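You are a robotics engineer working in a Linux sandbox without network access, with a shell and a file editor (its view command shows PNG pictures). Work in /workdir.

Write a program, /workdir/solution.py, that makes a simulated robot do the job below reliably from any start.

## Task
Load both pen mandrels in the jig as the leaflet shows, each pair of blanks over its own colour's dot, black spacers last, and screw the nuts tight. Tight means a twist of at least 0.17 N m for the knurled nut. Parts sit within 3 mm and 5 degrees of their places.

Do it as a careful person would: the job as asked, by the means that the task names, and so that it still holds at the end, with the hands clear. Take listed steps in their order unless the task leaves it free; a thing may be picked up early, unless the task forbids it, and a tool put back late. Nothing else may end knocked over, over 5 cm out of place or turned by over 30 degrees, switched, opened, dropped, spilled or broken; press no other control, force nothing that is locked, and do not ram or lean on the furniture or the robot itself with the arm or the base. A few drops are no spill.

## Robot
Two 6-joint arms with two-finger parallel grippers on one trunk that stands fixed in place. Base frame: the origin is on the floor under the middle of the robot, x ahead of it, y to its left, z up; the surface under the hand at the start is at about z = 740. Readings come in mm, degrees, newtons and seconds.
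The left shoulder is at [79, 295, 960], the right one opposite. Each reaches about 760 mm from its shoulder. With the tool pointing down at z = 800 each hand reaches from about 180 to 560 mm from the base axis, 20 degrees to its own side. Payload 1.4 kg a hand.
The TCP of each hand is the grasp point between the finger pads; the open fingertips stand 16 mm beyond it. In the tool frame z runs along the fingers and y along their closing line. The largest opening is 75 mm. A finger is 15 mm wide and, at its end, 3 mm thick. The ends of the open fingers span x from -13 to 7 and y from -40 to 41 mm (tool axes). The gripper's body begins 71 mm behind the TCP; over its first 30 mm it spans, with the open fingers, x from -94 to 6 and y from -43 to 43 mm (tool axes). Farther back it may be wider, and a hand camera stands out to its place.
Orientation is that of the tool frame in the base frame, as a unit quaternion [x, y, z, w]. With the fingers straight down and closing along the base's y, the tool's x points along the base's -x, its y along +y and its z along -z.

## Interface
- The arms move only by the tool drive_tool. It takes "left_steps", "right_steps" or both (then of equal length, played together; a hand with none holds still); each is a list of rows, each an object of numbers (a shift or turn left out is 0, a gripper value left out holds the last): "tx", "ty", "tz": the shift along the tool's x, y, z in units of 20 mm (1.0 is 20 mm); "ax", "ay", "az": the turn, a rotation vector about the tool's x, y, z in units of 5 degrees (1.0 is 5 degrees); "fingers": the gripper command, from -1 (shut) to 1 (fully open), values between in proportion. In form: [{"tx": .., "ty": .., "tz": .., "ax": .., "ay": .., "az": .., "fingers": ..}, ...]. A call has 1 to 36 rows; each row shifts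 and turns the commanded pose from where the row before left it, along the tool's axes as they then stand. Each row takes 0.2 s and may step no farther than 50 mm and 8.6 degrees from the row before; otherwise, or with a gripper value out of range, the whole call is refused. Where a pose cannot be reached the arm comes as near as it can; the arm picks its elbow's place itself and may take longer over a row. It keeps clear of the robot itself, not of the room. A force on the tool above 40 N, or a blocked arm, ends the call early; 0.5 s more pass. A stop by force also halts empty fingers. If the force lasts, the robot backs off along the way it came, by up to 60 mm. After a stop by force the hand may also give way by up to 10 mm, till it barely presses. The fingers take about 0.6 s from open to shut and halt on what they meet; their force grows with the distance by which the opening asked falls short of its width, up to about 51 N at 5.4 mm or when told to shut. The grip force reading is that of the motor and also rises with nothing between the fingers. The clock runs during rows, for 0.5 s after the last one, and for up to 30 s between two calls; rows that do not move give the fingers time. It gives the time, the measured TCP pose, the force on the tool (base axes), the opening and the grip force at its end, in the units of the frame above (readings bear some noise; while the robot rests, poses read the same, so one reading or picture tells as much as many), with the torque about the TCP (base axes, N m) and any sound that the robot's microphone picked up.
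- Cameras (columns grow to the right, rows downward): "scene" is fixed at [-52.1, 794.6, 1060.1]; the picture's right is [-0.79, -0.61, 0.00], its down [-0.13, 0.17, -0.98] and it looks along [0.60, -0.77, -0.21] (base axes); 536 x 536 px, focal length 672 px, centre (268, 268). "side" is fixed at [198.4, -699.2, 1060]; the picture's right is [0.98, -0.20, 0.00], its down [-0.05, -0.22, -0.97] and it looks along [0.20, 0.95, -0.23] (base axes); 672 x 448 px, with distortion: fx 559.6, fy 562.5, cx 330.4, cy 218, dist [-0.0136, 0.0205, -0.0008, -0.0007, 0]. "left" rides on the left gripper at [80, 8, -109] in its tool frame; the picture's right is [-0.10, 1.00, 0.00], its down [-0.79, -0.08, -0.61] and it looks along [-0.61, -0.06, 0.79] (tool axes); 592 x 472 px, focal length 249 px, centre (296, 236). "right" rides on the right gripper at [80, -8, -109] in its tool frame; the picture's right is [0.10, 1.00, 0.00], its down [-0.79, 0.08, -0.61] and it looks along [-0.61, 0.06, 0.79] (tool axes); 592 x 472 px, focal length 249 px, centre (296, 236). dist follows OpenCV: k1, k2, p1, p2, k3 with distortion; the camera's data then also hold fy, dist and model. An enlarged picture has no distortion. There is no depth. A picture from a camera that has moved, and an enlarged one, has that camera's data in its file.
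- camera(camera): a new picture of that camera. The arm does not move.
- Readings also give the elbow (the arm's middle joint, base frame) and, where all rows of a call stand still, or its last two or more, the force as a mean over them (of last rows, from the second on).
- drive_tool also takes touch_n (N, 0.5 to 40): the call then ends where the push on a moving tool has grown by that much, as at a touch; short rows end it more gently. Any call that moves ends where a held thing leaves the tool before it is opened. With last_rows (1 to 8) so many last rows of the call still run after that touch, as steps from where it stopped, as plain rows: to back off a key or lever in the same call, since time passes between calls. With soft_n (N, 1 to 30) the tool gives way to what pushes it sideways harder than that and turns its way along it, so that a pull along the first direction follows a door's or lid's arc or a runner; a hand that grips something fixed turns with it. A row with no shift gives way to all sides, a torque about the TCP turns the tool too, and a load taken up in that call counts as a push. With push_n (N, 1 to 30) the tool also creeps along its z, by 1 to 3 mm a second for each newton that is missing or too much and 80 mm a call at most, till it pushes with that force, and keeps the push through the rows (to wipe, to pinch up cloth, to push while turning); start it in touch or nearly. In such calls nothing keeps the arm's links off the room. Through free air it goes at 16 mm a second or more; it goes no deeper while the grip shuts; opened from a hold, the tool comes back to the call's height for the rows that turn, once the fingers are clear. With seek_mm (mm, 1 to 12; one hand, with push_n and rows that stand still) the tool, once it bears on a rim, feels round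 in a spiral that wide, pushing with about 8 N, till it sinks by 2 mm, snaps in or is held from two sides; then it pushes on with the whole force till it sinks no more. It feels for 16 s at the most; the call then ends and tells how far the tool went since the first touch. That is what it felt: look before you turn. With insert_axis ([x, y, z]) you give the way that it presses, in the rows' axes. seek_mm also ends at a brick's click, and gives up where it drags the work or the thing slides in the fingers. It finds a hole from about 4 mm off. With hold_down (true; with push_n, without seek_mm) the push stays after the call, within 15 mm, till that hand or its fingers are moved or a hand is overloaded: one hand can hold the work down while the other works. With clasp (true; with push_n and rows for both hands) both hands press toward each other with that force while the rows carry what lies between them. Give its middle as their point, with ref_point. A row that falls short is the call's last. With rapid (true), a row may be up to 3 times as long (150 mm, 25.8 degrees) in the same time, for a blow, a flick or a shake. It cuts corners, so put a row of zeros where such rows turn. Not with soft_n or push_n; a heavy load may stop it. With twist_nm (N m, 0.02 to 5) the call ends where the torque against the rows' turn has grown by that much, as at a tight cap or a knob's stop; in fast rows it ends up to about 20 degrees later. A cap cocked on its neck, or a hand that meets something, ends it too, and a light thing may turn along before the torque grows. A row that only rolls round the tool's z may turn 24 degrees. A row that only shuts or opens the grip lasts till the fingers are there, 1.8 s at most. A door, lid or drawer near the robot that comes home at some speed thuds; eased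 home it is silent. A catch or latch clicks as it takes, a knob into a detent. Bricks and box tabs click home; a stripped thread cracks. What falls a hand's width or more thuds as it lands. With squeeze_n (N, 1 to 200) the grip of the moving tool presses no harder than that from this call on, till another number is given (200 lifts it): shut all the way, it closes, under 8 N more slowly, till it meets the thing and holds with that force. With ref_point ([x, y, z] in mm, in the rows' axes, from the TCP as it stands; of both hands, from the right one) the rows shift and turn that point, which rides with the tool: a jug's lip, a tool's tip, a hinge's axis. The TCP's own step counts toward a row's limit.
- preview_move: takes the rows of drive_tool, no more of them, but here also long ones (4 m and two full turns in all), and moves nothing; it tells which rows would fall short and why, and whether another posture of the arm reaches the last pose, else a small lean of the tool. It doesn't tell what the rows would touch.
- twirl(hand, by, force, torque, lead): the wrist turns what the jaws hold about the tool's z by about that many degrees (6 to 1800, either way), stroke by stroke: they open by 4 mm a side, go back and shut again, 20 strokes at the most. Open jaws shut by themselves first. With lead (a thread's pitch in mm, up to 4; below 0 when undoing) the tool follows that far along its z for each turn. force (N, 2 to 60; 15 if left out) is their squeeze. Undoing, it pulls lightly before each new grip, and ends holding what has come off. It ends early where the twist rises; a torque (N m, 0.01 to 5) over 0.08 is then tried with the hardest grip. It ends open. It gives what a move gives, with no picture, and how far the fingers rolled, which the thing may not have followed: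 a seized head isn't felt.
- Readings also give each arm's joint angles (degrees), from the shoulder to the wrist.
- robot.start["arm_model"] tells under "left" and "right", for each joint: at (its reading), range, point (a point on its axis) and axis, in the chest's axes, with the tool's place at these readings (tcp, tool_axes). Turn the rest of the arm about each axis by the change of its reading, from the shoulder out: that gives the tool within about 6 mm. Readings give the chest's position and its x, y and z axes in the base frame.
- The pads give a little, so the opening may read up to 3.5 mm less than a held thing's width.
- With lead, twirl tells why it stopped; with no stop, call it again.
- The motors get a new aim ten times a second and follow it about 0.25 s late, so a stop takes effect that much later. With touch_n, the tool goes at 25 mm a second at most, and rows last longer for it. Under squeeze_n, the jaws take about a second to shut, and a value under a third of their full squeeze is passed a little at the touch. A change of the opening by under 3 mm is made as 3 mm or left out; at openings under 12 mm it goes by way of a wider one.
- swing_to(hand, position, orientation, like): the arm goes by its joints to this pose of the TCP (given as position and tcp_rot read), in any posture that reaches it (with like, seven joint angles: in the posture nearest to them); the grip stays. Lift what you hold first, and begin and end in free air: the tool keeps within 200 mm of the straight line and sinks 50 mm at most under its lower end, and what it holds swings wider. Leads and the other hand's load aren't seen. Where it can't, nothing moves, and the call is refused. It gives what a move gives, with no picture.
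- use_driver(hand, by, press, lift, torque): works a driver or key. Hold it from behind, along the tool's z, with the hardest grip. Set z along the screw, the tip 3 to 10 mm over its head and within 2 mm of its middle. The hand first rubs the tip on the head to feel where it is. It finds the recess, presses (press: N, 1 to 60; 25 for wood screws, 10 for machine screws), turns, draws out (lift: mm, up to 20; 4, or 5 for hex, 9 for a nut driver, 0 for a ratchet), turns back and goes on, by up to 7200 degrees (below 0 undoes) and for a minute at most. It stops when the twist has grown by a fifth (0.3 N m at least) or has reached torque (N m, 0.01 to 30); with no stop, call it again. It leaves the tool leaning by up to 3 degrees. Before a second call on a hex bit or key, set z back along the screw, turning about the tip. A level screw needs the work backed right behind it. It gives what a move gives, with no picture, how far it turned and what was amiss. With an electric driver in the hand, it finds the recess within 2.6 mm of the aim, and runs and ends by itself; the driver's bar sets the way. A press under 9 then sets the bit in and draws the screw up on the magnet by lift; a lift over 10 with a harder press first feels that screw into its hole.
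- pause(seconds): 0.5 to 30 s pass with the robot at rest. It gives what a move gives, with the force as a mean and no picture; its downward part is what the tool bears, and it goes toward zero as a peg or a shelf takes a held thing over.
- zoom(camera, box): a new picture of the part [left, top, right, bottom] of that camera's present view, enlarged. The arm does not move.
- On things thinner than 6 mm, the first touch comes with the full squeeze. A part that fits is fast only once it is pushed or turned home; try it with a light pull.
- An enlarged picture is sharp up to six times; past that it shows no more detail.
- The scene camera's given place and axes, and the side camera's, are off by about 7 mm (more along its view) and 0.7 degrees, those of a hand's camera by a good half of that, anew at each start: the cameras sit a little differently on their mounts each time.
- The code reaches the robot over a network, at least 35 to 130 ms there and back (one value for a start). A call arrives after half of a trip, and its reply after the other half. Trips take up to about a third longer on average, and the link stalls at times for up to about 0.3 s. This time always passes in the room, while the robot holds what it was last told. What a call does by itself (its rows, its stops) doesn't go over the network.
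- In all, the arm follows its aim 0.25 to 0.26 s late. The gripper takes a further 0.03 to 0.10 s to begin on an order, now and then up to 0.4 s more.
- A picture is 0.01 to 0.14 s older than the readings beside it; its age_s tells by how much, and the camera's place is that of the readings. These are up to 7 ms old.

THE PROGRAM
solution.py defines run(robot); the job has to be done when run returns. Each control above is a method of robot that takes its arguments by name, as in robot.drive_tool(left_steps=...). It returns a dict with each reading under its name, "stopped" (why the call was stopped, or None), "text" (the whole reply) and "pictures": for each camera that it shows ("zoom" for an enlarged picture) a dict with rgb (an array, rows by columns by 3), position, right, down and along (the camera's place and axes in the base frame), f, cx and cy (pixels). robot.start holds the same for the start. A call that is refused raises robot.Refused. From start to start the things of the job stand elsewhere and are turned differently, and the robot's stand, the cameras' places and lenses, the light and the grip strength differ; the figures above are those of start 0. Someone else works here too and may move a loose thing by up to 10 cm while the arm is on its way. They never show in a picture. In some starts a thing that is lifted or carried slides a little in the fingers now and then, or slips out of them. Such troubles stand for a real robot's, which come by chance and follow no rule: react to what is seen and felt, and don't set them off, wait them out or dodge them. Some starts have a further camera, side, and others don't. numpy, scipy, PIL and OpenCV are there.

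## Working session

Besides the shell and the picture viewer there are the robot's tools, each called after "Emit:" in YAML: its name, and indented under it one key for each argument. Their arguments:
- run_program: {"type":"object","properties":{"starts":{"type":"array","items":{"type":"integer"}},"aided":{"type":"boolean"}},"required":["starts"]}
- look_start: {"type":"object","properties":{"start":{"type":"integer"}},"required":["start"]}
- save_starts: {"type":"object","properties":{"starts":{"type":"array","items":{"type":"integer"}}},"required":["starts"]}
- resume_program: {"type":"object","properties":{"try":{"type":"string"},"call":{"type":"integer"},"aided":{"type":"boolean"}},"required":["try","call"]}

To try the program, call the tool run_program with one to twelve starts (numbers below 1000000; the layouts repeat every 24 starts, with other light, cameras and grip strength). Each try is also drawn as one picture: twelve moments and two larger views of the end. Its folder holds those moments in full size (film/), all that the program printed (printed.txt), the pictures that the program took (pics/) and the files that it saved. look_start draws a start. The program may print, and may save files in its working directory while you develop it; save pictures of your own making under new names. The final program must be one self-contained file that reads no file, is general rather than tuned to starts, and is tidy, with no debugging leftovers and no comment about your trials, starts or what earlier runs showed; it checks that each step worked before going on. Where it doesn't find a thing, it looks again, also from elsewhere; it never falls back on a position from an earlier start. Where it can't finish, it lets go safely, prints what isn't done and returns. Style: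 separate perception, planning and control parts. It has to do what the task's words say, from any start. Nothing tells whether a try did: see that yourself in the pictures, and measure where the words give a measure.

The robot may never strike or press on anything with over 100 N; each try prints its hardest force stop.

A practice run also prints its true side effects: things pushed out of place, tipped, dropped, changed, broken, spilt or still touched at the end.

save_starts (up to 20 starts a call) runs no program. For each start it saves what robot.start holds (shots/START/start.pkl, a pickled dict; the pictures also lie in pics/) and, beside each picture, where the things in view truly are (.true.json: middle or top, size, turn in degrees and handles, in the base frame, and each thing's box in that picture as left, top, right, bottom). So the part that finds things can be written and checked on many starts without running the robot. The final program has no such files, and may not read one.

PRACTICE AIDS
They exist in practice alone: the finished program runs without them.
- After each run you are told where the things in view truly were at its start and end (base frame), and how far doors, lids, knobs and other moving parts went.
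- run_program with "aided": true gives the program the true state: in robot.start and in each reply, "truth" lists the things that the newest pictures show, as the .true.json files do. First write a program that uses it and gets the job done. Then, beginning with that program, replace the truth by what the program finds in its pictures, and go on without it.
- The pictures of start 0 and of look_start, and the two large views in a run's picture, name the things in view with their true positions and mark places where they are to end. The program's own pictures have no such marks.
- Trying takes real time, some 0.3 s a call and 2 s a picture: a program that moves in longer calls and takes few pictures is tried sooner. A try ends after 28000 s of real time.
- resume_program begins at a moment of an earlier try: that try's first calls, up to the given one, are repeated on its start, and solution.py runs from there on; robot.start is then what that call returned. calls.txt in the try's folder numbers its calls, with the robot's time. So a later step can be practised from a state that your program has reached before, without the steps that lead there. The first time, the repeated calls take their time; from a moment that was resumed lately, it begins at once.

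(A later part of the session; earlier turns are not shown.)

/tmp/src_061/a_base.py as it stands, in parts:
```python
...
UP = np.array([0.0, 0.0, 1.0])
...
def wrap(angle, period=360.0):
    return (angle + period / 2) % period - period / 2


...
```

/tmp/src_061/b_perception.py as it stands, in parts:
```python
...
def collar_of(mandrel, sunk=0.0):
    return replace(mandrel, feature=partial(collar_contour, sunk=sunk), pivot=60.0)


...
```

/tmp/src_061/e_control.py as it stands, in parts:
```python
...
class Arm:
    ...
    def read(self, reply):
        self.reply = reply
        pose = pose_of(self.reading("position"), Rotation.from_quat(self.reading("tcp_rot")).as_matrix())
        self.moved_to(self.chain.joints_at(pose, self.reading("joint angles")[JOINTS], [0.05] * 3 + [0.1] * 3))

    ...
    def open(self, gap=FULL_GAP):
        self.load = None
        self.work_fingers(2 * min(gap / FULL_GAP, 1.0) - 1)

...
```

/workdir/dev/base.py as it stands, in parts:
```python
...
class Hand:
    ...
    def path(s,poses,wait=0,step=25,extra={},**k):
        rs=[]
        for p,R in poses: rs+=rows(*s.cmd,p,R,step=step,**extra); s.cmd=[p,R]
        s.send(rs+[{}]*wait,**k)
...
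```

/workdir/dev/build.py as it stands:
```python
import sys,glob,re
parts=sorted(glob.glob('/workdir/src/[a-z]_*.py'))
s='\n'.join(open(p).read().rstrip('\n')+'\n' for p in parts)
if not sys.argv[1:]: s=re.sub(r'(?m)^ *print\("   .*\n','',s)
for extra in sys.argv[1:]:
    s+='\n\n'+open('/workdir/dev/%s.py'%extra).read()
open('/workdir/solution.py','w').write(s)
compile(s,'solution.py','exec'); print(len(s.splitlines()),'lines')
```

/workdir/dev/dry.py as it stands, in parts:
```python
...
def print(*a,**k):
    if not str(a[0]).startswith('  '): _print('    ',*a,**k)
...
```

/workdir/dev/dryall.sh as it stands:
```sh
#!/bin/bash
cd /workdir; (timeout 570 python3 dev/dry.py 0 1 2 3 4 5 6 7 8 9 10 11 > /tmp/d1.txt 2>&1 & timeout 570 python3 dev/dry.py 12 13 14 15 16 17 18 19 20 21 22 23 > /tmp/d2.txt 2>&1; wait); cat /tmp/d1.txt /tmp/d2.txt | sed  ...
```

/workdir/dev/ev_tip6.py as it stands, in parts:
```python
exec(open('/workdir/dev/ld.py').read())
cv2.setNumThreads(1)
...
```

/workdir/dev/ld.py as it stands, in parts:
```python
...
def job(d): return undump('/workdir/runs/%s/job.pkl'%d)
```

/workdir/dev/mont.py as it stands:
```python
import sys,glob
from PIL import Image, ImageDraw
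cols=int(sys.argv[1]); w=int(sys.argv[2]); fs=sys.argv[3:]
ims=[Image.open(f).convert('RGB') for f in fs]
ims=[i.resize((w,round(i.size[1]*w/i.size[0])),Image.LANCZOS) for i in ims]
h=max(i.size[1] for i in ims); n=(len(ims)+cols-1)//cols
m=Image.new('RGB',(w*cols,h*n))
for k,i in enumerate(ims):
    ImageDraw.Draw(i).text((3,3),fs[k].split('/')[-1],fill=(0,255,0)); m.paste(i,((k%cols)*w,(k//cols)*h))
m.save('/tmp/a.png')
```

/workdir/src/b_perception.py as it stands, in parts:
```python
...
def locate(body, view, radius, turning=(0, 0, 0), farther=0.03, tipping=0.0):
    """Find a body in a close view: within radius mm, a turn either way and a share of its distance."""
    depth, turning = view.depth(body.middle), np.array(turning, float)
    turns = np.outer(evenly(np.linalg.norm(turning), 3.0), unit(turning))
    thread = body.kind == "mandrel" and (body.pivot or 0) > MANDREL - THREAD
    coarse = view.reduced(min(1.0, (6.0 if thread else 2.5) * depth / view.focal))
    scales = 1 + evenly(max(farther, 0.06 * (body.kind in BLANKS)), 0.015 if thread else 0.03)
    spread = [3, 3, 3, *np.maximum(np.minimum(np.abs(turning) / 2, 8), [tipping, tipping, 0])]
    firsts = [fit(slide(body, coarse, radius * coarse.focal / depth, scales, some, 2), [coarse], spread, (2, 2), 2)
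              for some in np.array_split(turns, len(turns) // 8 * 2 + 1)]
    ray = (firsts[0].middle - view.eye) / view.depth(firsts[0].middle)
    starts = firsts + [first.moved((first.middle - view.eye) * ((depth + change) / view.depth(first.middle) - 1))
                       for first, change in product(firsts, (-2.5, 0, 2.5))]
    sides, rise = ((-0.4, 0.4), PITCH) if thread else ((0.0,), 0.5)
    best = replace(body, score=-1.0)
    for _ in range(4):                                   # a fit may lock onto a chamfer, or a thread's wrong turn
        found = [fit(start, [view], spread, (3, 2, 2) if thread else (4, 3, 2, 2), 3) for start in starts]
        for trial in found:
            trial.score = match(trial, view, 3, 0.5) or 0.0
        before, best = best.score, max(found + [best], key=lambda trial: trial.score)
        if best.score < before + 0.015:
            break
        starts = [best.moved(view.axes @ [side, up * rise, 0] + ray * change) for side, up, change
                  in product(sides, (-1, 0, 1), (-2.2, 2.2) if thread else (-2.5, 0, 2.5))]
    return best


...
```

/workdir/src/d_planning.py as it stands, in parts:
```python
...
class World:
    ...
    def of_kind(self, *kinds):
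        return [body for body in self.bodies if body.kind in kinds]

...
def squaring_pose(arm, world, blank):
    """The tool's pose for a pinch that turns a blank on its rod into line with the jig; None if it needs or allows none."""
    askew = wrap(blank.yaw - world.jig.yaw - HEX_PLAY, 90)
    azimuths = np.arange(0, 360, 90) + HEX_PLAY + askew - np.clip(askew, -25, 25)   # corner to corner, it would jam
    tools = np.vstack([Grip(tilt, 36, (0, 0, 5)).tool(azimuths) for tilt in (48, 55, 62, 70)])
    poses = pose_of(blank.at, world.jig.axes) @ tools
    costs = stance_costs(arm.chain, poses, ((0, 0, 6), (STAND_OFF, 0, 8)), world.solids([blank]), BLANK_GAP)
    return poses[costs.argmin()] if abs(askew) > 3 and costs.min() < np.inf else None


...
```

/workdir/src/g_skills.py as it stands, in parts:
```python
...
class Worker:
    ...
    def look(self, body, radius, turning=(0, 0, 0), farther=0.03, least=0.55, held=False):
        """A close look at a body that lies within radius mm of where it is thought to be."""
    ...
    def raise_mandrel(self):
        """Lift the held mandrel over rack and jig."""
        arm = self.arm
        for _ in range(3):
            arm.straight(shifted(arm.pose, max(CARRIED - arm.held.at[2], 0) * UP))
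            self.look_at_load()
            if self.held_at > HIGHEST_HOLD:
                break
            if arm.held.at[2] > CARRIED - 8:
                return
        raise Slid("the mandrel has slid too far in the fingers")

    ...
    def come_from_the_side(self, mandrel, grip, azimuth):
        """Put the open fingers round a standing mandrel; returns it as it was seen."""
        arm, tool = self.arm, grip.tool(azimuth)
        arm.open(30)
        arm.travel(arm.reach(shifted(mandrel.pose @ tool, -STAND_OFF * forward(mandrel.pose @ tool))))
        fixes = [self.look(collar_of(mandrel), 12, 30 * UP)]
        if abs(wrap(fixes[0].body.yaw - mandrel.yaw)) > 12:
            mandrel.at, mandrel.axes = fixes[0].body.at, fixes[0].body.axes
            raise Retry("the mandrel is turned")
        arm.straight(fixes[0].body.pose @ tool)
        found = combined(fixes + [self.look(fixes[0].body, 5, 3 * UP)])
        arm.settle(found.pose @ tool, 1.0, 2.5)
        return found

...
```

```bash
cd /workdir; cat > /tmp/e.py <<'EOF'
import sys; sys.path.insert(0,'/workdir/dev'); from sub import *
sub('d','''np.clip(askew, -25, 25)   # corner to corner, it would jam''','''np.clip(askew, -17, 17)   # in larger steps, it may jam''')
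sub('g','''        for _ in range(3):
            pose = squaring_pose''','''        for _ in range(4):
            pose = squaring_pose''')
EOF
python3 /tmp/e.py; grep -n -B3 -A6 '!1' runs/066_start116/detail.txt | cut -c1-150; python3 dev/mont.py 3 500 runs/066_start116/see_02[0-2].jpg runs/061_start116/see_00[1-3].jpg
```

```text
14-   load [ 0.9 -0.1 -0.1] [ 0.1 -0.3 -0.1] 0.77
15-   stand 0 [ 0.5 -1.5 -0.2] 0.71
16-  > mandrel [562. 214.] l tilt 62 lean 0.0 askew 0.0 az 190.0 310.0 cost 6.4 yellow call 123 see 19 t 245
17:   !1 take take take come_from_the_side look call 127 see 20 gap [29.6, 75.1]
18-Setback: the mandrel is not seen where it should be.
19-  > mandrel [562. 214.] l tilt 62 lean 0.0 askew 0.0 az 150.0 330.0 cost 6.9 yellow call 130 see 20 t 255
20-   !2 take take take come_from_the_side look call 134 see 21 gap [29.6, 75.1]
21-Setback: the mandrel is not seen where it should be.
22-  > mandrel [562. 214.] l tilt 57 lean 0.0 askew 0.0 az 220.0 340.0 cost 7.9 yellow call 137 see 21 t 266
23-   load [ 1.4 -0.   0.9] [-0.5  0.1 -4.3] 0.82
```

View /tmp/a.png

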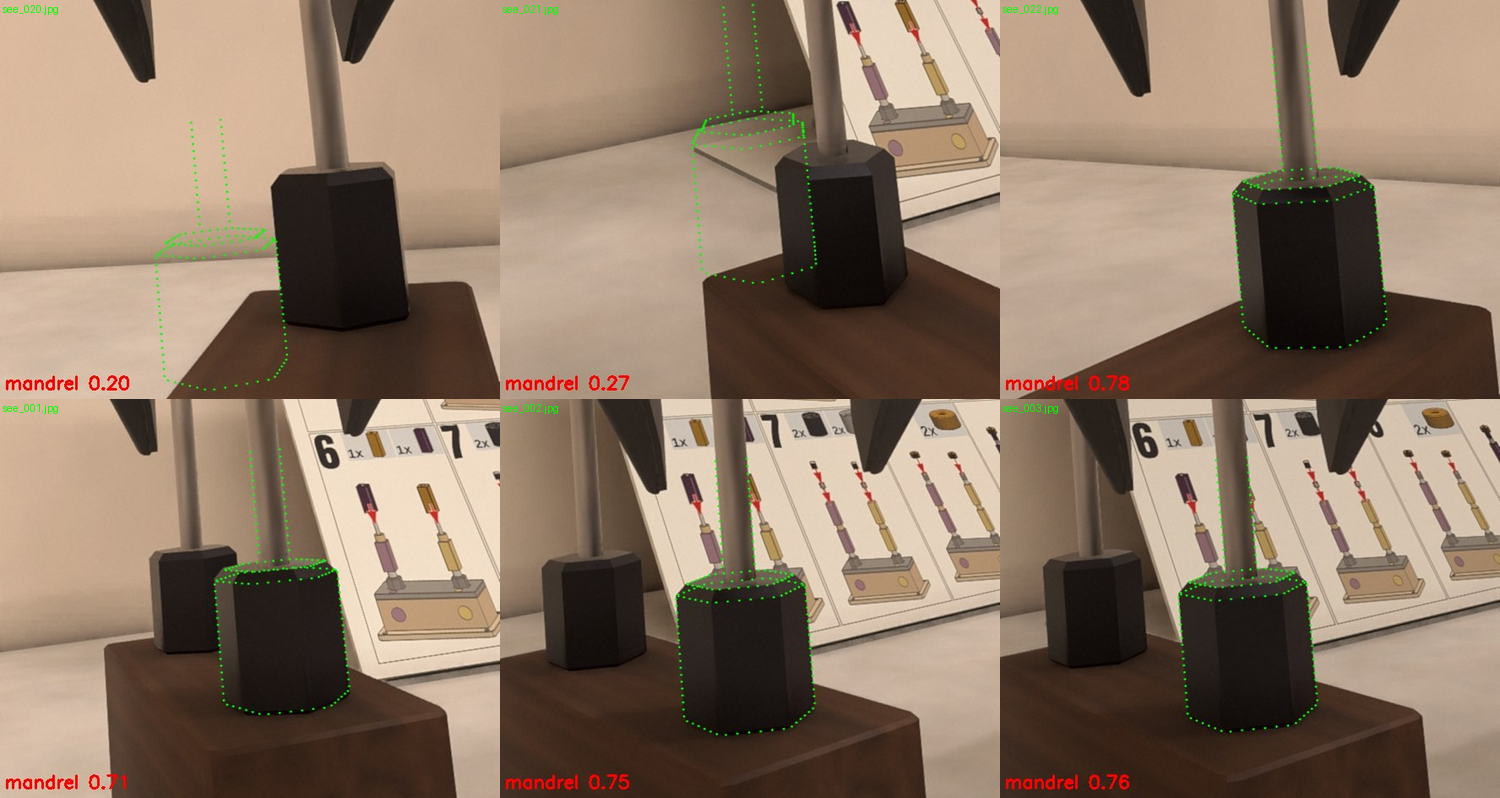

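```bash
cd /workdir; grep -n "^def find_mandrels" -A48 src/b_perception.py; cat > /tmp/t2.py <<'EOF'
exec(open('/workdir/dev/ld.py').read())
import glob,re
for d in sorted(glob.glob('runs/06[0146]_start*')):
    try: J=job(d[5:])
    except Exception as e: continue
    r=J.world.of_kind('rack')[0]
    first=[l[11:24] for l in open(d+'/detail.txt') if l.startswith('  > mandrel')]
    print(d[5:],r.at[:2].round(),'yaw %.1f'%wrap(r.yaw,90),'jig yaw %.1f'%J.world.jig.yaw,first[0],first[-1])
EOF
python3 /tmp/t2.py
```

```text
779:def find_mandrels(views):
780-    """The two mandrels and their rack; None if they are not seen."""
781-    rods = []
782-    for place in find_rods(views, 8):
783-        rod = Body("mandrel", place + (TABLE + RACK_SEAT) * UP)
784-        black = [looks_black(rod, view) for view in views if view.shows(rod.point(COLLAR_TOP * UP))]
785-        if sum(black) > max(1, len(black) / 2):
786-            rods.append(max((confirm(rod.moved(offset), views, [3, 3, 0, 0, 0, 0]) for offset in feeling_round(4)),
787-                            key=lambda body: body.score))
788-    pairs = [(a, b) for a, b in combinations(rods, 2)
789-             if min(a.score, b.score) > 0.4 and abs(level_distance(a.at, b.at) - RACK_PITCH) < 7]
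790-    if not pairs:
791-        return None
792-    a, b = max(pairs, key=lambda pair: pair[0].score + pair[1].score)
793-    axes = yawed(bearing(b.at - a.at))
794-    return replace(a, axes=axes), replace(b, axes=axes), Body("rack", (a.at + b.at) / 2 - RACK_SEAT * UP, axes)
795-
796-
797-# ---- Other things on the table ---------------------------------------------------------
798-
799-def find_clutter(views, explained, cell=4.0):
800-    """Circles (place, radius) over the large patches that no view shows as bare table."""
801-    xs, ys = np.arange(AREA[0][0] + 60, AREA[0][1], cell), np.arange(*AREA[1], cell)
802-    cells = np.stack(np.meshgrid(xs, ys, TABLE, indexing="ij"), -1)[:, :, 0]
803-    seen, bare = np.zeros(cells.shape[:2], bool), explained(cells)
804-    for view in views:
805-        pixels = view.project(cells)
806-        shown = (view.shows(cells) & (pixels[..., 1] < 0.8 * view.size[1])
807-                 & (level_distance(cells, view.eye) < 2.5 * (view.eye[2] - TABLE)))
808-        seen |= shown
809-        bare |= shown & is_bare(*tint(sample(view.edges.colour, pixels) - table_colour(view)))
810-        view.forget()
811-    covered = cv2.medianBlur((seen & ~bare).astype(np.uint8), 5)
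812-    depth, circles = cv2.distanceTransform(np.pad(covered, 1), cv2.DIST_L2, 5)[1:-1, 1:-1] * cell, []
813-    while depth.max() > 18 and len(circles) < 14:
814-        index = np.unravel_index(depth.argmax(), depth.shape)
815-        circles.append((cells[index], depth[index]))
816-        depth[level_distance(cells, cells[index]) + depth < depth[index] + 14] = 0
817-    return circles
818-
819-
820-# ---- The hand's own fingertips ---------------------------------------------------------
821-
822-def find_fingertips(views, expected):
823-    """Pixels of the two dark fingertips, in views that differ only in what lies behind them."""
824-    grey = np.percentile([cv2.cvtColor(view.rgb, cv2.COLOR_RGB2GRAY) for view in views], 80, axis=0)
825-    tips = []
826-    for column, row in expected.astype(int):
827-        top, left = max(row - 60, 0), column - 70
060_start105 [516. 209.] yaw 4.1 jig yaw 0.9  [481. 207.]   [550. 212.] 
060_start106 [572. 318.] yaw 1.0 jig yaw 1.2  [538. 317.]   [606. 319.] 
060_start107 [473. 252.] yaw 0.7 jig yaw 0.3  [439. 252.]   [507. 253.] 
060_start108 [460. 307.] yaw 0.7 jig yaw 0.8  [426. 306.]   [494. 307.] 
060_start109 [478. 298.] yaw -0.2 jig yaw -0.3  [444. 298.]   [511. 298.] 
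060_start110 [557. 293.] yaw -0.6 jig yaw -0.2  [523. 293.]   [591. 293.] 
060_start111 [465. 249.] yaw -0.1 jig yaw -0.3  [431. 249.]   [499. 249.] 
060_start112 [560. 361.] yaw 0.3 jig yaw 1.2  [527. 360.]   [594. 361.] 
060_start113 [480. 297.] yaw 3.5 jig yaw -1.3  [443. 294.]   [516. 299.] 
060_start114 [458. 256.] yaw 0.6 jig yaw 1.2  [424. 256.]   [491. 256.] 
060_start115 [568. 254.] yaw 0.6 jig yaw 0.8  [535. 254.]   [602. 255.] 
060_start124 [ 643. -231.] yaw -44.7 jig yaw -45.0  [ 618. -206.  [ 668. -256.
061_start116 [524. 207.] yaw 5.6 jig yaw -0.1  [487. 204.]   [560. 211.] 
061_start117 [480. 296.] yaw -0.8 jig yaw -0.7  [447. 297.]   [514. 296.] 
061_start118 [468. 300.] yaw 4.6 jig yaw 0.2  [433. 297.]   [503. 303.] 
061_start119 [573. 297.] yaw -0.1 jig yaw -0.3  [539. 297.]   [608. 297.] 
061_start120 [515. 353.] yaw -0.1 jig yaw 0.0  [481. 353.]   [549. 353.] 
061_start121 [518. 248.] yaw -0.5 jig yaw -0.5  [484. 248.]   [553. 247.] 
061_start122 [451. 248.] yaw 2.0 jig yaw 0.1  [417. 247.]   [485. 249.] 
061_start123 [526. 204.] yaw 0.4 jig yaw 0.3  [492. 204.]   [560. 204.] 
061_start125 [517. 194.] yaw -0.4 jig yaw -0.7  [483. 194.]   [550. 193.] 
061_start126 [528. 210.] yaw 1.7 jig yaw 1.7  [494. 209.]   [562. 211.] 
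061_start133 [478. 297.] yaw -0.2 jig yaw -0.4  [443. 297.]   [512. 297.] 
061_start135 [474. 254.] yaw -2.9 jig yaw -0.4  [441. 256.]   [508. 253.] 
064_start116 [521. 196.] yaw -0.4 jig yaw -0.4  [487. 196.]   [555. 196.] 
064_start117 [480. 298.] yaw -0.7 jig yaw -0.6  [446. 298.]   [514. 297.] 
064_start121 [519. 247.] yaw -0.6 jig yaw -0.7  [485. 247.]   [553. 246.] 
064_start126 [528. 210.] yaw 0.4 jig yaw 1.6  [495. 210.]   [561. 210.] 
066_start116 [526. 211.] yaw 4.5 jig yaw -0.1  [489. 208.]   [562. 214.] 
066_start126 [527. 210.] yaw 1.6 jig yaw 1.7  [493. 209.]   [561. 211.] 
```

```bash
cd /workdir; cat > /tmp/e.py <<'EOF'
import sys; sys.path.insert(0,'/workdir/dev'); from sub import *
sub('g','fixes = [self.look(collar_of(mandrel), 12, 30 * UP)]','fixes = [self.look(collar_of(mandrel), 20, 30 * UP)]')
EOF
python3 /tmp/e.py; python3 dev/build.py hooks x_full; bash dev/dryall.sh
```

```text
3403 lines
0(1050) 1(1129) 2(1117) 3(1162) 4(1068) 5(1190) 6(1198) 7(1118) 8(1196) 9(1195) 10(1191) 11(1120) 12(1130) 13(1145) 14(1310) 15(1122) 16(1119) 17(1110) 18(1142) 19(1233) 20(1120) 21(1195) 22(1131) 23(1257) 
```

```bash
cd /workdir; rm -rf /tmp/src_067; cp -r src /tmp/src_067; python3 dev/build.py hooks x_full; df -h /workdir | tail -1
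```

```text
3403 lines
/dev/vda        252G   44G   38G  54% /
```

Emit:
run_program:
  starts: [127,128,129,130,131,132,134,136,137,138,139,140]

```text
start 127: the program ran to its end; ended at 1961 s after 989 calls; force stops 0; side effects: none; picture: runs/067_start127/film.png
truly, at the start (base frame, mm): pen mandrel middle [436.0, 200.0, 871.0], turned -90.0 degrees; steel bushing middle [564.0, -232.0, 745.0], turned 40.0 degrees; purple pen blank middle [298.0, 67.0, 765.0], turned 80.0 degrees; brass bushing middle [528.0, 49.0, 746.0], turned 37.0 degrees; purple pen blank middle [341.0, -163.0, 765.0], turned -99.0 degrees; steel bushing middle [248.0, 154.0, 745.0], turned 144.0 degrees; black spacer middle [351.0, -307.0, 748.0], turned 100.0 degrees; pen mandrel middle [504.0, 200.0, 871.0], turned -90.0 degrees; steel bushing middle [299.0, -27.0, 745.0], turned -40.0 degrees; yellow pen blank middle [293.0, 114.0, 765.0], turned 123.0 degrees; brass bushing middle [304.0, -302.0, 746.0], turned -123.0 degrees; yellow pen blank middle [544.0, -20.0, 765.0], turned 178.0 degrees; steel bushing middle [286.0, -78.0, 745.0], turned -7.0 degrees; black spacer middle [352.0, -119.0, 748.0], turned 58.0 degrees; knurled nut middle [258.0, -118.0, 745.0], turned 78.0 degrees; knurled nut middle [523.0, -178.0, 745.0], turned 153.0 degrees
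truly, at the end (base frame, mm): pen mandrel middle [440.0, -105.0, 871.0], turned -154.0 degrees; steel bushing middle [440.0, 5.0, 829.0], turned 71.0 degrees; purple pen blank middle [440.0, 5.0, 860.0], turned -2.0 degrees; brass bushing middle [440.0, -105.0, 891.0], turned 82.0 degrees; purple pen blank middle [440.0, 5.0, 922.0], turned 178.0 degrees; steel bushing middle [440.0, 5.0, 952.0], turned 102.0 degrees; black spacer middle [440.0, -105.0, 966.0], turned 94.0 degrees; pen mandrel middle [440.0, 5.0, 870.0], turned -154.0 degrees; steel bushing middle [440.0, -105.0, 829.0], turned -63.0 degrees; yellow pen blank middle [440.0, -105.0, 860.0], turned -1.0 degrees; brass bushing middle [440.0, 5.0, 891.0], turned -149.0 degrees; yellow pen blank middle [440.0, -105.0, 922.0], turned 88.0 degrees; steel bushing middle [440.0, -105.0, 952.0], turned 44.0 degrees; black spacer middle [440.0, 5.0, 966.0], turned 60.0 degrees; knurled nut middle [440.0, 5.0, 979.0], turned 128.0 degrees; knurled nut middle [440.0, -105.0, 979.0], turned 176.0 degrees
Both mandrels are loaded and their nuts are tight.
calls 989 setbacks 1 t 1960 real 1281 [8, 8] [True, True]

start 128: the program ran to its end; ended at 2319 s after 1230 calls; force stops 0; side effects: none; picture: runs/067_start128/film.png
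truly, at the start (base frame, mm): pen mandrel middle [486.0, 300.0, 871.0], turned -90.0 degrees; steel bushing middle [415.0, -155.0, 745.0], turned 14.0 degrees; purple pen blank middle [299.0, 263.0, 765.0], turned 109.0 degrees; brass bushing middle [389.0, -201.0, 746.0], turned 128.0 degrees; purple pen blank middle [367.0, 84.0, 765.0], turned -121.0 degrees; steel bushing middle [574.0, 25.0, 745.0], turned 9.0 degrees; black spacer middle [296.0, -89.0, 748.0], turned 74.0 degrees; pen mandrel middle [554.0, 300.0, 871.0], turned -90.0 degrees; steel bushing middle [312.0, 154.0, 745.0], turned -104.0 degrees; yellow pen blank middle [508.0, 229.0, 765.0], turned 141.0 degrees; brass bushing middle [271.0, 113.0, 746.0], turned 21.0 degrees; yellow pen blank middle [456.0, 208.0, 765.0], turned 169.0 degrees; steel bushing middle [429.0, -66.0, 745.0], turned 129.0 degrees; black spacer middle [568.0, 125.0, 748.0], turned 112.0 degrees; knurled nut middle [498.0, -193.0, 745.0], turned -93.0 degrees; knurled nut middle [453.0, -125.0, 745.0], turned 83.0 degrees
truly, at the end (base frame, mm): pen mandrel middle [490.0, 105.0, 871.0], turned -94.0 degrees; steel bushing middle [490.0, -5.0, 829.0], turned 22.0 degrees; purple pen blank middle [490.0, 105.0, 860.0], turned 180.0 degrees; brass bushing middle [490.0, -5.0, 891.0], turned 135.0 degrees; purple pen blank middle [490.0, 105.0, 922.0], turned 87.0 degrees; steel bushing middle [490.0, 105.0, 829.0], turned 42.0 degrees; black spacer middle [490.0, 105.0, 966.0], turned 108.0 degrees; pen mandrel middle [490.0, -5.0, 871.0], turned -153.0 degrees; steel bushing middle [490.0, 105.0, 952.0], turned -48.0 degrees; yellow pen blank middle [490.0, -5.0, 922.0], turned 178.0 degrees; brass bushing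 middle [490.0, 105.0, 891.0], turned 77.0 degrees; yellow pen blank middle [490.0, -5.0, 860.0], turned 178.0 degrees; steel bushing middle [490.0, -5.0, 952.0], turned 108.0 degrees; black spacer middle [490.0, -5.0, 966.0], turned 118.0 degrees; knurled nut middle [490.0, -5.0, 979.0], turned -90.0 degrees; knurled nut middle [490.0, 105.0, 979.0], turned 118.0 degrees
Both mandrels are loaded and their nuts are tight.
calls 1230 setbacks 1 t 2319 real 1424 [8, 8] [True, True]

start 129: the program ran to its end; ended at 2121 s after 1156 calls; force stops 0; side effects: none; picture: runs/067_start129/film.png
truly, at the start (base frame, mm): pen mandrel middle [486.0, 200.0, 871.0], turned -90.0 degrees; steel bushing middle [600.0, -50.0, 745.0], turned -65.0 degrees; purple pen blank middle [630.0, 288.0, 765.0], turned -79.0 degrees; brass bushing middle [530.0, -274.0, 746.0], turned -96.0 degrees; purple pen blank middle [320.0, 12.0, 765.0], turned 105.0 degrees; steel bushing middle [344.0, -29.0, 745.0], turned 119.0 degrees; black spacer middle [323.0, -229.0, 748.0], turned 116.0 degrees; pen mandrel middle [554.0, 200.0, 871.0], turned -90.0 degrees; steel bushing middle [296.0, -193.0, 745.0], turned 23.0 degrees; yellow pen blank middle [288.0, 149.0, 765.0], turned -87.0 degrees; brass bushing middle [408.0, 60.0, 746.0], turned 108.0 degrees; yellow pen blank middle [391.0, 246.0, 765.0], turned 153.0 degrees; steel bushing middle [373.0, -72.0, 745.0], turned 36.0 degrees; black spacer middle [561.0, 21.0, 748.0], turned -34.0 degrees; knurled nut middle [379.0, -139.0, 745.0], turned 88.0 degrees; knurled nut middle [675.0, -243.0, 745.0], turned -64.0 degrees
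truly, at the end (base frame, mm): pen mandrel middle [490.0, 5.0, 871.0], turned -93.0 degrees; steel bushing middle [490.0, 5.0, 829.0], turned -56.0 degrees; purple pen blank middle [490.0, 5.0, 860.0], turned -90.0 degrees; brass bushing middle [490.0, 5.0, 891.0], turned -78.0 degrees; purple pen blank middle [490.0, 5.0, 922.0], turned -179.0 degrees; steel bushing middle [490.0, 5.0, 952.0], turned 114.0 degrees; black spacer middle [490.0, -105.0, 966.0], turned 75.0 degrees; pen mandrel middle [490.0, -105.0, 870.0], turned -154.0 degrees; steel bushing middle [490.0, -105.0, 952.0], turned -34.0 degrees; yellow pen blank middle [490.0, -105.0, 860.0], turned 179.0 degrees; brass bushing middle [490.0, -105.0, 891.0], turned 82.0 degrees; yellow pen blank middle [490.0, -105.0, 922.0], turned 88.0 degrees; steel bushing middle [490.0, -105.0, 829.0], turned 16.0 degrees; black spacer middle [490.0, 5.0, 966.0], turned -75.0 degrees; knurled nut middle [490.0, -105.0, 979.0], turned 91.0 degrees; knurled nut middle [490.0, 5.0, 979.0], turned -35.0 degrees
Both mandrels are loaded and their nuts are tight.
calls 1156 setbacks 1 t 2121 real 1367 [8, 8] [True, True]

start 130: the program ran to its end; ended at 1103 s after 701 calls; force stops 0; side effects: none; picture: runs/067_start130/film.png
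truly, at the start (base frame, mm): pen mandrel middle [536.0, 300.0, 871.0], turned -90.0 degrees; steel bushing middle [412.0, -55.0, 745.0], turned 156.0 degrees; purple pen blank middle [391.0, 221.0, 765.0], turned -135.0 degrees; brass bushing middle [491.0, -121.0, 746.0], turned -13.0 degrees; purple pen blank middle [439.0, 342.0, 765.0], turned 117.0 degrees; steel bushing middle [397.0, -133.0, 745.0], turned -35.0 degrees; black spacer middle [458.0, -78.0, 748.0], turned -97.0 degrees; pen mandrel middle [604.0, 300.0, 871.0], turned -90.0 degrees; steel bushing middle [415.0, -17.0, 745.0], turned 154.0 degrees; yellow pen blank middle [381.0, 106.0, 765.0], turned -117.0 degrees; brass bushing middle [362.0, -123.0, 746.0], turned 67.0 degrees; yellow pen blank middle [377.0, 312.0, 765.0], turned -174.0 degrees; steel bushing middle [603.0, -93.0, 745.0], turned -145.0 degrees; black spacer middle [631.0, 54.0, 748.0], turned 119.0 degrees; knurled nut middle [434.0, -210.0, 745.0], turned -6.0 degrees; knurled nut middle [548.0, 211.0, 745.0], turned -123.0 degrees
truly, at the end (base frame, mm): pen mandrel middle [540.0, 105.0, 871.0], turned -90.0 degrees; steel bushing middle [540.0, 105.0, 829.0], turned 138.0 degrees; purple pen blank middle [540.0, 105.0, 860.0], turned -86.0 degrees; brass bushing middle [540.0, -5.0, 891.0], turned 0.0 degrees; purple pen blank middle [540.0, 105.0, 922.0], turned 94.0 degrees; steel bushing middle [540.0, -5.0, 829.0], turned -18.0 degrees; black spacer middle [458.0, -78.0, 748.0], turned -97.0 degrees; pen mandrel middle [540.0, -5.0, 871.0], turned -150.0 degrees; steel bushing middle [540.0, 105.0, 952.0], turned 155.0 degrees; yellow pen blank middle [540.0, -5.0, 860.0], turned -86.0 degrees; brass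 bushing middle [540.0, 105.0, 891.0], turned 92.0 degrees; yellow pen blank middle [539.0, -5.0, 922.0], turned -176.0 degrees; steel bushing middle [699.0, 19.0, 745.0], turned -89.0 degrees; black spacer middle [384.0, 27.0, 748.0], turned 150.0 degrees; knurled nut middle [434.0, -210.0, 745.0], turned -6.0 degrees; knurled nut middle [548.0, 211.0, 745.0], turned -123.0 degrees
The job is not done: no hand can get at the next part.
calls 701 setbacks 3 t 1102 real 714 [6, 5] [False, False]

start 131: the program ran to its end; ended at 2018 s after 1060 calls; force stops 0; side effects: none; picture: runs/067_start131/film.png
truly, at the start (base frame, mm): pen mandrel middle [436.0, 250.0, 871.0], turned -90.0 degrees; steel bushing middle [569.0, -19.0, 745.0], turned -83.0 degrees; purple pen blank middle [304.0, -138.0, 765.0], turned -109.0 degrees; brass bushing middle [232.0, -175.0, 746.0], turned -163.0 degrees; purple pen blank middle [504.0, 359.0, 765.0], turned 124.0 degrees; steel bushing middle [344.0, -231.0, 745.0], turned -106.0 degrees; black spacer middle [402.0, -216.0, 748.0], turned -76.0 degrees; pen mandrel middle [504.0, 250.0, 871.0], turned -90.0 degrees; steel bushing middle [360.0, 213.0, 745.0], turned -87.0 degrees; yellow pen blank middle [576.0, 324.0, 765.0], turned 21.0 degrees; brass bushing middle [330.0, -75.0, 746.0], turned 177.0 degrees; yellow pen blank middle [321.0, -16.0, 765.0], turned -30.0 degrees; steel bushing middle [490.0, -196.0, 745.0], turned 123.0 degrees; black spacer middle [531.0, -67.0, 748.0], turned -29.0 degrees; knurled nut middle [368.0, -122.0, 745.0], turned -87.0 degrees; knurled nut middle [595.0, -115.0, 745.0], turned -150.0 degrees
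truly, at the end (base frame, mm): pen mandrel middle [440.0, -55.0, 870.0], turned -154.0 degrees; steel bushing middle [440.0, -55.0, 952.0], turned -119.0 degrees; purple pen blank middle [440.0, 55.0, 860.0], turned -1.0 degrees; brass bushing middle [440.0, -55.0, 891.0], turned -125.0 degrees; purple pen blank middle [440.0, 55.0, 922.0], turned 178.0 degrees; steel bushing middle [440.0, 55.0, 829.0], turned -96.0 degrees; black spacer middle [440.0, -55.0, 966.0], turned -54.0 degrees; pen mandrel middle [440.0, 55.0, 871.0], turned -154.0 degrees; steel bushing middle [440.0, 55.0, 952.0], turned -102.0 degrees; yellow pen blank middle [440.0, -55.0, 922.0], turned 88.0 degrees; brass bushing middle [440.0, 55.0, 891.0], turned -159.0 degrees; yellow pen blank middle [440.0, -55.0, 860.0], turned -89.0 degrees; steel bushing middle [440.0, -55.0, 829.0], turned 136.0 degrees; black spacer middle [440.0, 55.0, 966.0], turned -51.0 degrees; knurled nut middle [440.0, -55.0, 979.0], turned -69.0 degrees; knurled nut middle [440.0, 55.0, 979.0], turned -148.0 degrees
Both mandrels are loaded and their nuts are tight.
calls 1060 setbacks 2 t 2018 real 1333 [8, 8] [True, True]

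start 132: the program ran to its end; ended at 1806 s after 916 calls; force stops 0; side effects: none; picture: runs/067_start132/film.png
truly, at the start (base frame, mm): pen mandrel middle [436.0, 300.0, 871.0], turned -90.0 degrees; steel bushing middle [527.0, -157.0, 745.0], turned -134.0 degrees; purple pen blank middle [513.0, 191.0, 765.0], turned 94.0 degrees; brass bushing middle [574.0, -197.0, 746.0], turned 177.0 degrees; purple pen blank middle [582.0, 308.0, 765.0], turned -44.0 degrees; steel bushing middle [352.0, -192.0, 745.0], turned 113.0 degrees; black spacer middle [271.0, -55.0, 748.0], turned 129.0 degrees; pen mandrel middle [504.0, 300.0, 871.0], turned -90.0 degrees; steel bushing middle [557.0, 49.0, 745.0], turned 160.0 degrees; yellow pen blank middle [351.0, 98.0, 765.0], turned -129.0 degrees; brass bushing middle [558.0, 16.0, 746.0], turned 98.0 degrees; yellow pen blank middle [604.0, 253.0, 765.0], turned 179.0 degrees; steel bushing middle [243.0, 175.0, 745.0], turned 110.0 degrees; black spacer middle [264.0, 71.0, 748.0], turned -33.0 degrees; knurled nut middle [275.0, -187.0, 745.0], turned -4.0 degrees; knurled nut middle [401.0, -119.0, 745.0], turned -2.0 degrees
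truly, at the end (base frame, mm): pen mandrel middle [440.0, -5.0, 871.0], turned -153.0 degrees; steel bushing middle [440.0, -5.0, 829.0], turned -116.0 degrees; purple pen blank middle [440.0, 105.0, 860.0], turned 90.0 degrees; brass bushing middle [440.0, -5.0, 891.0], turned -158.0 degrees; purple pen blank middle [440.0, 105.0, 922.0], turned -1.0 degrees; steel bushing middle [440.0, 105.0, 829.0], turned 158.0 degrees; black spacer middle [440.0, -5.0, 966.0], turned 150.0 degrees; pen mandrel middle [440.0, 105.0, 870.0], turned -94.0 degrees; steel bushing middle [440.0, 105.0, 952.0], turned -143.0 degrees; yellow pen blank middle [440.0, -5.0, 860.0], turned -179.0 degrees; brass bushing middle [440.0, 105.0, 891.0], turned 85.0 degrees; yellow pen blank middle [440.0, -5.0, 922.0], turned 180.0 degrees; steel bushing middle [440.0, -5.0, 952.0], turned 58.0 degrees; black spacer middle [440.0, 105.0, 966.0], turned 6.0 degrees; knurled nut middle [440.0, 105.0, 979.0], turned 53.0 degrees; knurled nut middle [440.0, -5.0, 979.0], turned 5.0 degrees
Both mandrels are loaded and their nuts are tight.
calls 916 setbacks 0 t 1806 real 1187 [8, 8] [True, True]

start 134: the program ran to its end; ended at 2305 s after 1156 calls; force stops 1, the hardest at 40 N; side effects: none; picture: runs/067_start134/film.png
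truly, at the start (base frame, mm): pen mandrel middle [536.0, 300.0, 871.0], turned -90.0 degrees; steel bushing middle [619.0, -21.0, 745.0], turned -111.0 degrees; purple pen blank middle [389.0, 99.0, 765.0], turned -148.0 degrees; brass bushing middle [446.0, 132.0, 746.0], turned -156.0 degrees; purple pen blank middle [634.0, 128.0, 765.0], turned -169.0 degrees; steel bushing middle [449.0, 97.0, 745.0], turned 26.0 degrees; black spacer middle [384.0, -14.0, 748.0], turned -54.0 degrees; pen mandrel middle [604.0, 300.0, 871.0], turned -90.0 degrees; steel bushing middle [728.0, -180.0, 745.0], turned 34.0 degrees; yellow pen blank middle [438.0, 172.0, 765.0], turned -139.0 degrees; brass bushing middle [679.0, 67.0, 746.0], turned 155.0 degrees; yellow pen blank middle [661.0, 186.0, 765.0], turned -139.0 degrees; steel bushing middle [477.0, -166.0, 745.0], turned -174.0 degrees; black spacer middle [449.0, 247.0, 748.0], turned -73.0 degrees; knurled nut middle [360.0, -196.0, 745.0], turned -163.0 degrees; knurled nut middle [439.0, 24.0, 745.0], turned 132.0 degrees
truly, at the end (base frame, mm): pen mandrel middle [540.0, 105.0, 870.0], turned -93.0 degrees; steel bushing middle [540.0, 105.0, 952.0], turned -134.0 degrees; purple pen blank middle [540.0, 105.0, 860.0], turned -89.0 degrees; brass bushing middle [540.0, 105.0, 891.0], turned -157.0 degrees; purple pen blank middle [540.0, 105.0, 922.0], turned 180.0 degrees; steel bushing middle [540.0, 105.0, 829.0], turned 62.0 degrees; black spacer middle [540.0, -5.0, 966.0], turned -66.0 degrees; pen mandrel middle [540.0, -5.0, 871.0], turned -153.0 degrees; steel bushing middle [540.0, -5.0, 952.0], turned 49.0 degrees; yellow pen blank middle [540.0, -5.0, 860.0], turned 180.0 degrees; brass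 bushing middle [540.0, -5.0, 891.0], turned 150.0 degrees; yellow pen blank middle [540.0, -5.0, 922.0], turned 179.0 degrees; steel bushing middle [540.0, -5.0, 829.0], turned 178.0 degrees; black spacer middle [540.0, 105.0, 966.0], turned -95.0 degrees; knurled nut middle [540.0, -5.0, 979.0], turned 164.0 degrees; knurled nut middle [540.0, 105.0, 979.0], turned 135.0 degrees
Both mandrels are loaded and their nuts are tight.
calls 1156 setbacks 1 t 2305 real 1393 [8, 8] [True, True]

start 136: the program ran to its end; ended at 2023 s after 1132 calls; force stops 0; side effects: none; picture: runs/067_start136/film.png
truly, at the start (base frame, mm): pen mandrel middle [536.0, 350.0, 871.0], turned -90.0 degrees; steel bushing middle [380.0, -158.0, 745.0], turned 168.0 degrees; purple pen blank middle [404.0, 316.0, 765.0], turned -145.0 degrees; brass bushing middle [399.0, 95.0, 746.0], turned 40.0 degrees; purple pen blank middle [632.0, 152.0, 765.0], turned -136.0 degrees; steel bushing middle [410.0, 230.0, 745.0], turned 142.0 degrees; black spacer middle [449.0, 122.0, 748.0], turned 68.0 degrees; pen mandrel middle [604.0, 350.0, 871.0], turned -90.0 degrees; steel bushing middle [553.0, -23.0, 745.0], turned 70.0 degrees; yellow pen blank middle [625.0, 253.0, 765.0], turned 120.0 degrees; brass bushing middle [434.0, 5.0, 746.0], turned 107.0 degrees; yellow pen blank middle [476.0, 195.0, 765.0], turned -175.0 degrees; steel bushing middle [632.0, -96.0, 745.0], turned -82.0 degrees; black spacer middle [539.0, 208.0, 748.0], turned -32.0 degrees; knurled nut middle [380.0, 7.0, 745.0], turned 127.0 degrees; knurled nut middle [449.0, -110.0, 745.0], turned -55.0 degrees
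truly, at the end (base frame, mm): pen mandrel middle [540.0, 155.0, 871.0], turned -94.0 degrees; steel bushing middle [540.0, 45.0, 829.0], turned -170.0 degrees; purple pen blank middle [540.0, 155.0, 860.0], turned 178.0 degrees; brass bushing middle [540.0, 155.0, 891.0], turned 53.0 degrees; purple pen blank middle [540.0, 155.0, 922.0], turned -92.0 degrees; steel bushing middle [540.0, 156.0, 829.0], turned 141.0 degrees; black spacer middle [540.0, 155.0, 966.0], turned 71.0 degrees; pen mandrel middle [540.0, 45.0, 871.0], turned -154.0 degrees; steel bushing middle [540.0, 155.0, 952.0], turned 38.0 degrees; yellow pen blank middle [540.0, 45.0, 922.0], turned 85.0 degrees; brass bushing middle [540.0, 45.0, 891.0], turned 112.0 degrees; yellow pen blank middle [540.0, 45.0, 860.0], turned 178.0 degrees; steel bushing middle [540.0, 45.0, 952.0], turned -53.0 degrees; black spacer middle [540.0, 45.0, 966.0], turned -56.0 degrees; knurled nut middle [540.0, 155.0, 979.0], turned 152.0 degrees; knurled nut middle [540.0, 45.0, 979.0], turned -66.0 degrees
Both mandrels are loaded and their nuts are tight.
calls 1132 setbacks 2 t 2023 real 1328 [8, 8] [True, True]

start 137: the program ran to its end; ended at 1913 s after 1005 calls; force stops 0; side effects: none; picture: runs/067_start137/film.png
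truly, at the start (base frame, mm): pen mandrel middle [436.0, 300.0, 871.0], turned -90.0 degrees; steel bushing middle [371.0, -71.0, 745.0], turned 64.0 degrees; purple pen blank middle [563.0, 195.0, 765.0], turned -90.0 degrees; brass bushing middle [520.0, 212.0, 746.0], turned -11.0 degrees; purple pen blank middle [556.0, 54.0, 765.0], turned -142.0 degrees; steel bushing middle [520.0, 9.0, 745.0], turned 132.0 degrees; black spacer middle [356.0, -224.0, 748.0], turned -135.0 degrees; pen mandrel middle [504.0, 300.0, 871.0], turned -90.0 degrees; steel bushing middle [269.0, 42.0, 745.0], turned 52.0 degrees; yellow pen blank middle [241.0, -35.0, 765.0], turned 137.0 degrees; brass bushing middle [410.0, -165.0, 746.0], turned 155.0 degrees; yellow pen blank middle [353.0, 83.0, 765.0], turned -137.0 degrees; steel bushing middle [469.0, -246.0, 745.0], turned -114.0 degrees; black spacer middle [361.0, -6.0, 748.0], turned 112.0 degrees; knurled nut middle [295.0, -153.0, 745.0], turned -65.0 degrees; knurled nut middle [521.0, -210.0, 745.0], turned -152.0 degrees
truly, at the end (base frame, mm): pen mandrel middle [440.0, -5.0, 870.0], turned -154.0 degrees; steel bushing middle [440.0, -5.0, 952.0], turned 56.0 degrees; purple pen blank middle [440.0, 105.0, 860.0], turned -93.0 degrees; brass bushing middle [440.0, 105.0, 891.0], turned -37.0 degrees; purple pen blank middle [440.0, 105.0, 922.0], turned -92.0 degrees; steel bushing middle [440.0, 105.0, 952.0], turned 68.0 degrees; black spacer middle [440.0, 105.0, 966.0], turned -80.0 degrees; pen mandrel middle [440.0, 105.0, 871.0], turned -93.0 degrees; steel bushing middle [440.0, 105.0, 829.0], turned 74.0 degrees; yellow pen blank middle [440.0, -5.0, 922.0], turned -92.0 degrees; brass bushing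 middle [440.0, -5.0, 891.0], turned 167.0 degrees; yellow pen blank middle [440.0, -5.0, 860.0], turned -89.0 degrees; steel bushing middle [440.0, -5.0, 829.0], turned -85.0 degrees; black spacer middle [440.0, -5.0, 966.0], turned 99.0 degrees; knurled nut middle [440.0, 105.0, 979.0], turned -22.0 degrees; knurled nut middle [440.0, -5.0, 979.0], turned -118.0 degrees
Both mandrels are loaded and their nuts are tight.
calls 1005 setbacks 0 t 1913 real 1290 [8, 8] [True, True]

start 138: the program ran to its end; ended at 1998 s after 1064 calls; force stops 0; side effects: none; picture: runs/067_start138/film.png
truly, at the start (base frame, mm): pen mandrel middle [436.0, 250.0, 871.0], turned -90.0 degrees; steel bushing middle [437.0, -205.0, 745.0], turned -41.0 degrees; purple pen blank middle [347.0, 68.0, 765.0], turned -98.0 degrees; brass bushing middle [232.0, -130.0, 746.0], turned -39.0 degrees; purple pen blank middle [322.0, 158.0, 765.0], turned -56.0 degrees; steel bushing middle [587.0, 65.0, 745.0], turned -99.0 degrees; black spacer middle [381.0, -269.0, 748.0], turned -130.0 degrees; pen mandrel middle [504.0, 250.0, 871.0], turned -90.0 degrees; steel bushing middle [267.0, -108.0, 745.0], turned -133.0 degrees; yellow pen blank middle [548.0, 69.0, 765.0], turned 70.0 degrees; brass bushing middle [537.0, 2.0, 746.0], turned 125.0 degrees; yellow pen blank middle [550.0, 111.0, 765.0], turned 78.0 degrees; steel bushing middle [231.0, -223.0, 745.0], turned -51.0 degrees; black spacer middle [401.0, -132.0, 748.0], turned 114.0 degrees; knurled nut middle [327.0, -152.0, 745.0], turned 32.0 degrees; knurled nut middle [496.0, -193.0, 745.0], turned 58.0 degrees
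truly, at the end (base frame, mm): pen mandrel middle [440.0, -55.0, 870.0], turned -154.0 degrees; steel bushing middle [440.0, -55.0, 829.0], turned -24.0 degrees; purple pen blank middle [440.0, 55.0, 922.0], turned -4.0 degrees; brass bushing middle [440.0, 55.0, 891.0], turned 17.0 degrees; purple pen blank middle [440.0, 55.0, 860.0], turned -4.0 degrees; steel bushing middle [440.0, -55.0, 952.0], turned -116.0 degrees; black spacer middle [440.0, 55.0, 966.0], turned -100.0 degrees; pen mandrel middle [440.0, 55.0, 870.0], turned -154.0 degrees; steel bushing middle [440.0, 55.0, 829.0], turned -100.0 degrees; yellow pen blank middle [440.0, -55.0, 922.0], turned -92.0 degrees; brass bushing middle [440.0, -55.0, 891.0], turned 112.0 degrees; yellow pen blank middle [440.0, -55.0, 860.0], turned 90.0 degrees; steel bushing middle [440.0, 55.0, 952.0], turned 1.0 degrees; black spacer middle [440.0, -55.0, 966.0], turned 118.0 degrees; knurled nut middle [440.0, 55.0, 979.0], turned 73.0 degrees; knurled nut middle [440.0, -55.0, 979.0], turned 92.0 degrees
Both mandrels are loaded and their nuts are tight.
calls 1064 setbacks 1 t 1998 real 1254 [8, 8] [True, True]

start 139: the program ran to its end; ended at 2620 s after 1517 calls; force stops 0; side effects: none; picture: runs/067_start139/film.png
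truly, at the start (base frame, mm): pen mandrel middle [536.0, 250.0, 871.0], turned -90.0 degrees; steel bushing middle [433.0, 15.0, 745.0], turned 22.0 degrees; purple pen blank middle [617.0, 148.0, 765.0], turned 13.0 degrees; brass bushing middle [538.0, -262.0, 746.0], turned 131.0 degrees; purple pen blank middle [407.0, 162.0, 765.0], turned -59.0 degrees; steel bushing middle [396.0, -273.0, 745.0], turned -28.0 degrees; black spacer middle [344.0, -224.0, 748.0], turned -47.0 degrees; pen mandrel middle [604.0, 250.0, 871.0], turned -90.0 degrees; steel bushing middle [436.0, 99.0, 745.0], turned 171.0 degrees; yellow pen blank middle [543.0, 167.0, 765.0], turned -63.0 degrees; brass bushing middle [478.0, -149.0, 746.0], turned 177.0 degrees; yellow pen blank middle [334.0, 227.0, 765.0], turned 168.0 degrees; steel bushing middle [435.0, -75.0, 745.0], turned -168.0 degrees; black spacer middle [638.0, -67.0, 748.0], turned 158.0 degrees; knurled nut middle [376.0, -14.0, 745.0], turned 62.0 degrees; knurled nut middle [484.0, -204.0, 745.0], turned -107.0 degrees
truly, at the end (base frame, mm): pen mandrel middle [540.0, 55.0, 871.0], turned -94.0 degrees; steel bushing middle [540.0, 55.0, 829.0], turned 42.0 degrees; purple pen blank middle [540.0, 55.0, 922.0], turned 8.0 degrees; brass bushing middle [540.0, -55.0, 891.0], turned 137.0 degrees; purple pen blank middle [540.0, 55.0, 860.0], turned 2.0 degrees; steel bushing middle [540.0, -55.0, 952.0], turned 5.0 degrees; black spacer middle [540.0, -55.0, 966.0], turned -17.0 degrees; pen mandrel middle [540.0, -55.0, 871.0], turned -153.0 degrees; steel bushing middle [540.0, 55.0, 952.0], turned -178.0 degrees; yellow pen blank middle [540.0, -55.0, 922.0], turned 176.0 degrees; brass bushing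 middle [540.0, 55.0, 891.0], turned -180.0 degrees; yellow pen blank middle [540.0, -55.0, 860.0], turned 86.0 degrees; steel bushing middle [540.0, -55.0, 829.0], turned -169.0 degrees; black spacer middle [540.0, 55.0, 966.0], turned -150.0 degrees; knurled nut middle [540.0, 55.0, 979.0], turned 68.0 degrees; knurled nut middle [540.0, -55.0, 979.0], turned -96.0 degrees
Both mandrels are loaded and their nuts are tight.
calls 1517 setbacks 1 t 2620 real 1628 [8, 8] [True, True]

start 140: the program ran to its end; ended at 1850 s after 945 calls; force stops 0; side effects: none; picture: runs/067_start140/film.png
truly, at the start (base frame, mm): pen mandrel middle [486.0, 200.0, 871.0], turned -90.0 degrees; steel bushing middle [368.0, 64.0, 745.0], turned -70.0 degrees; purple pen blank middle [478.0, 107.0, 765.0], turned -13.0 degrees; brass bushing middle [617.0, -140.0, 746.0], turned -170.0 degrees; purple pen blank middle [385.0, 143.0, 765.0], turned 156.0 degrees; steel bushing middle [381.0, -77.0, 745.0], turned 154.0 degrees; black spacer middle [469.0, -272.0, 748.0], turned 169.0 degrees; pen mandrel middle [554.0, 200.0, 871.0], turned -90.0 degrees; steel bushing middle [565.0, -179.0, 745.0], turned 151.0 degrees; yellow pen blank middle [332.0, -40.0, 765.0], turned 125.0 degrees; brass bushing middle [375.0, -184.0, 746.0], turned -180.0 degrees; yellow pen blank middle [365.0, -140.0, 765.0], turned -24.0 degrees; steel bushing middle [513.0, -211.0, 745.0], turned 64.0 degrees; black spacer middle [307.0, -224.0, 748.0], turned -108.0 degrees; knurled nut middle [299.0, -267.0, 745.0], turned -22.0 degrees; knurled nut middle [450.0, -181.0, 745.0], turned 8.0 degrees
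truly, at the end (base frame, mm): pen mandrel middle [490.0, 5.0, 870.0], turned -93.0 degrees; steel bushing middle [490.0, 5.0, 829.0], turned -58.0 degrees; purple pen blank middle [490.0, 5.0, 922.0], turned 0.0 degrees; brass bushing middle [490.0, -105.0, 891.0], turned -175.0 degrees; purple pen blank middle [490.0, 5.0, 860.0], turned 180.0 degrees; steel bushing middle [490.0, -105.0, 952.0], turned 135.0 degrees; black spacer middle [490.0, -105.0, 966.0], turned 167.0 degrees; pen mandrel middle [490.0, -105.0, 870.0], turned -154.0 degrees; steel bushing middle [490.0, 5.0, 952.0], turned 156.0 degrees; yellow pen blank middle [490.0, -105.0, 860.0], turned 90.0 degrees; brass bushing middle [490.0, 5.0, 891.0], turned 136.0 degrees; yellow pen blank middle [490.0, -105.0, 922.0], turned -91.0 degrees; steel bushing middle [490.0, -105.0, 829.0], turned 57.0 degrees; black spacer middle [490.0, 5.0, 966.0], turned -79.0 degrees; knurled nut middle [490.0, 5.0, 979.0], turned 37.0 degrees; knurled nut middle [490.0, -105.0, 979.0], turned 12.0 degrees
Both mandrels are loaded and their nuts are tight.
calls 945 setbacks 0 t 1850 real 1175 [8, 8] [True, True]
```

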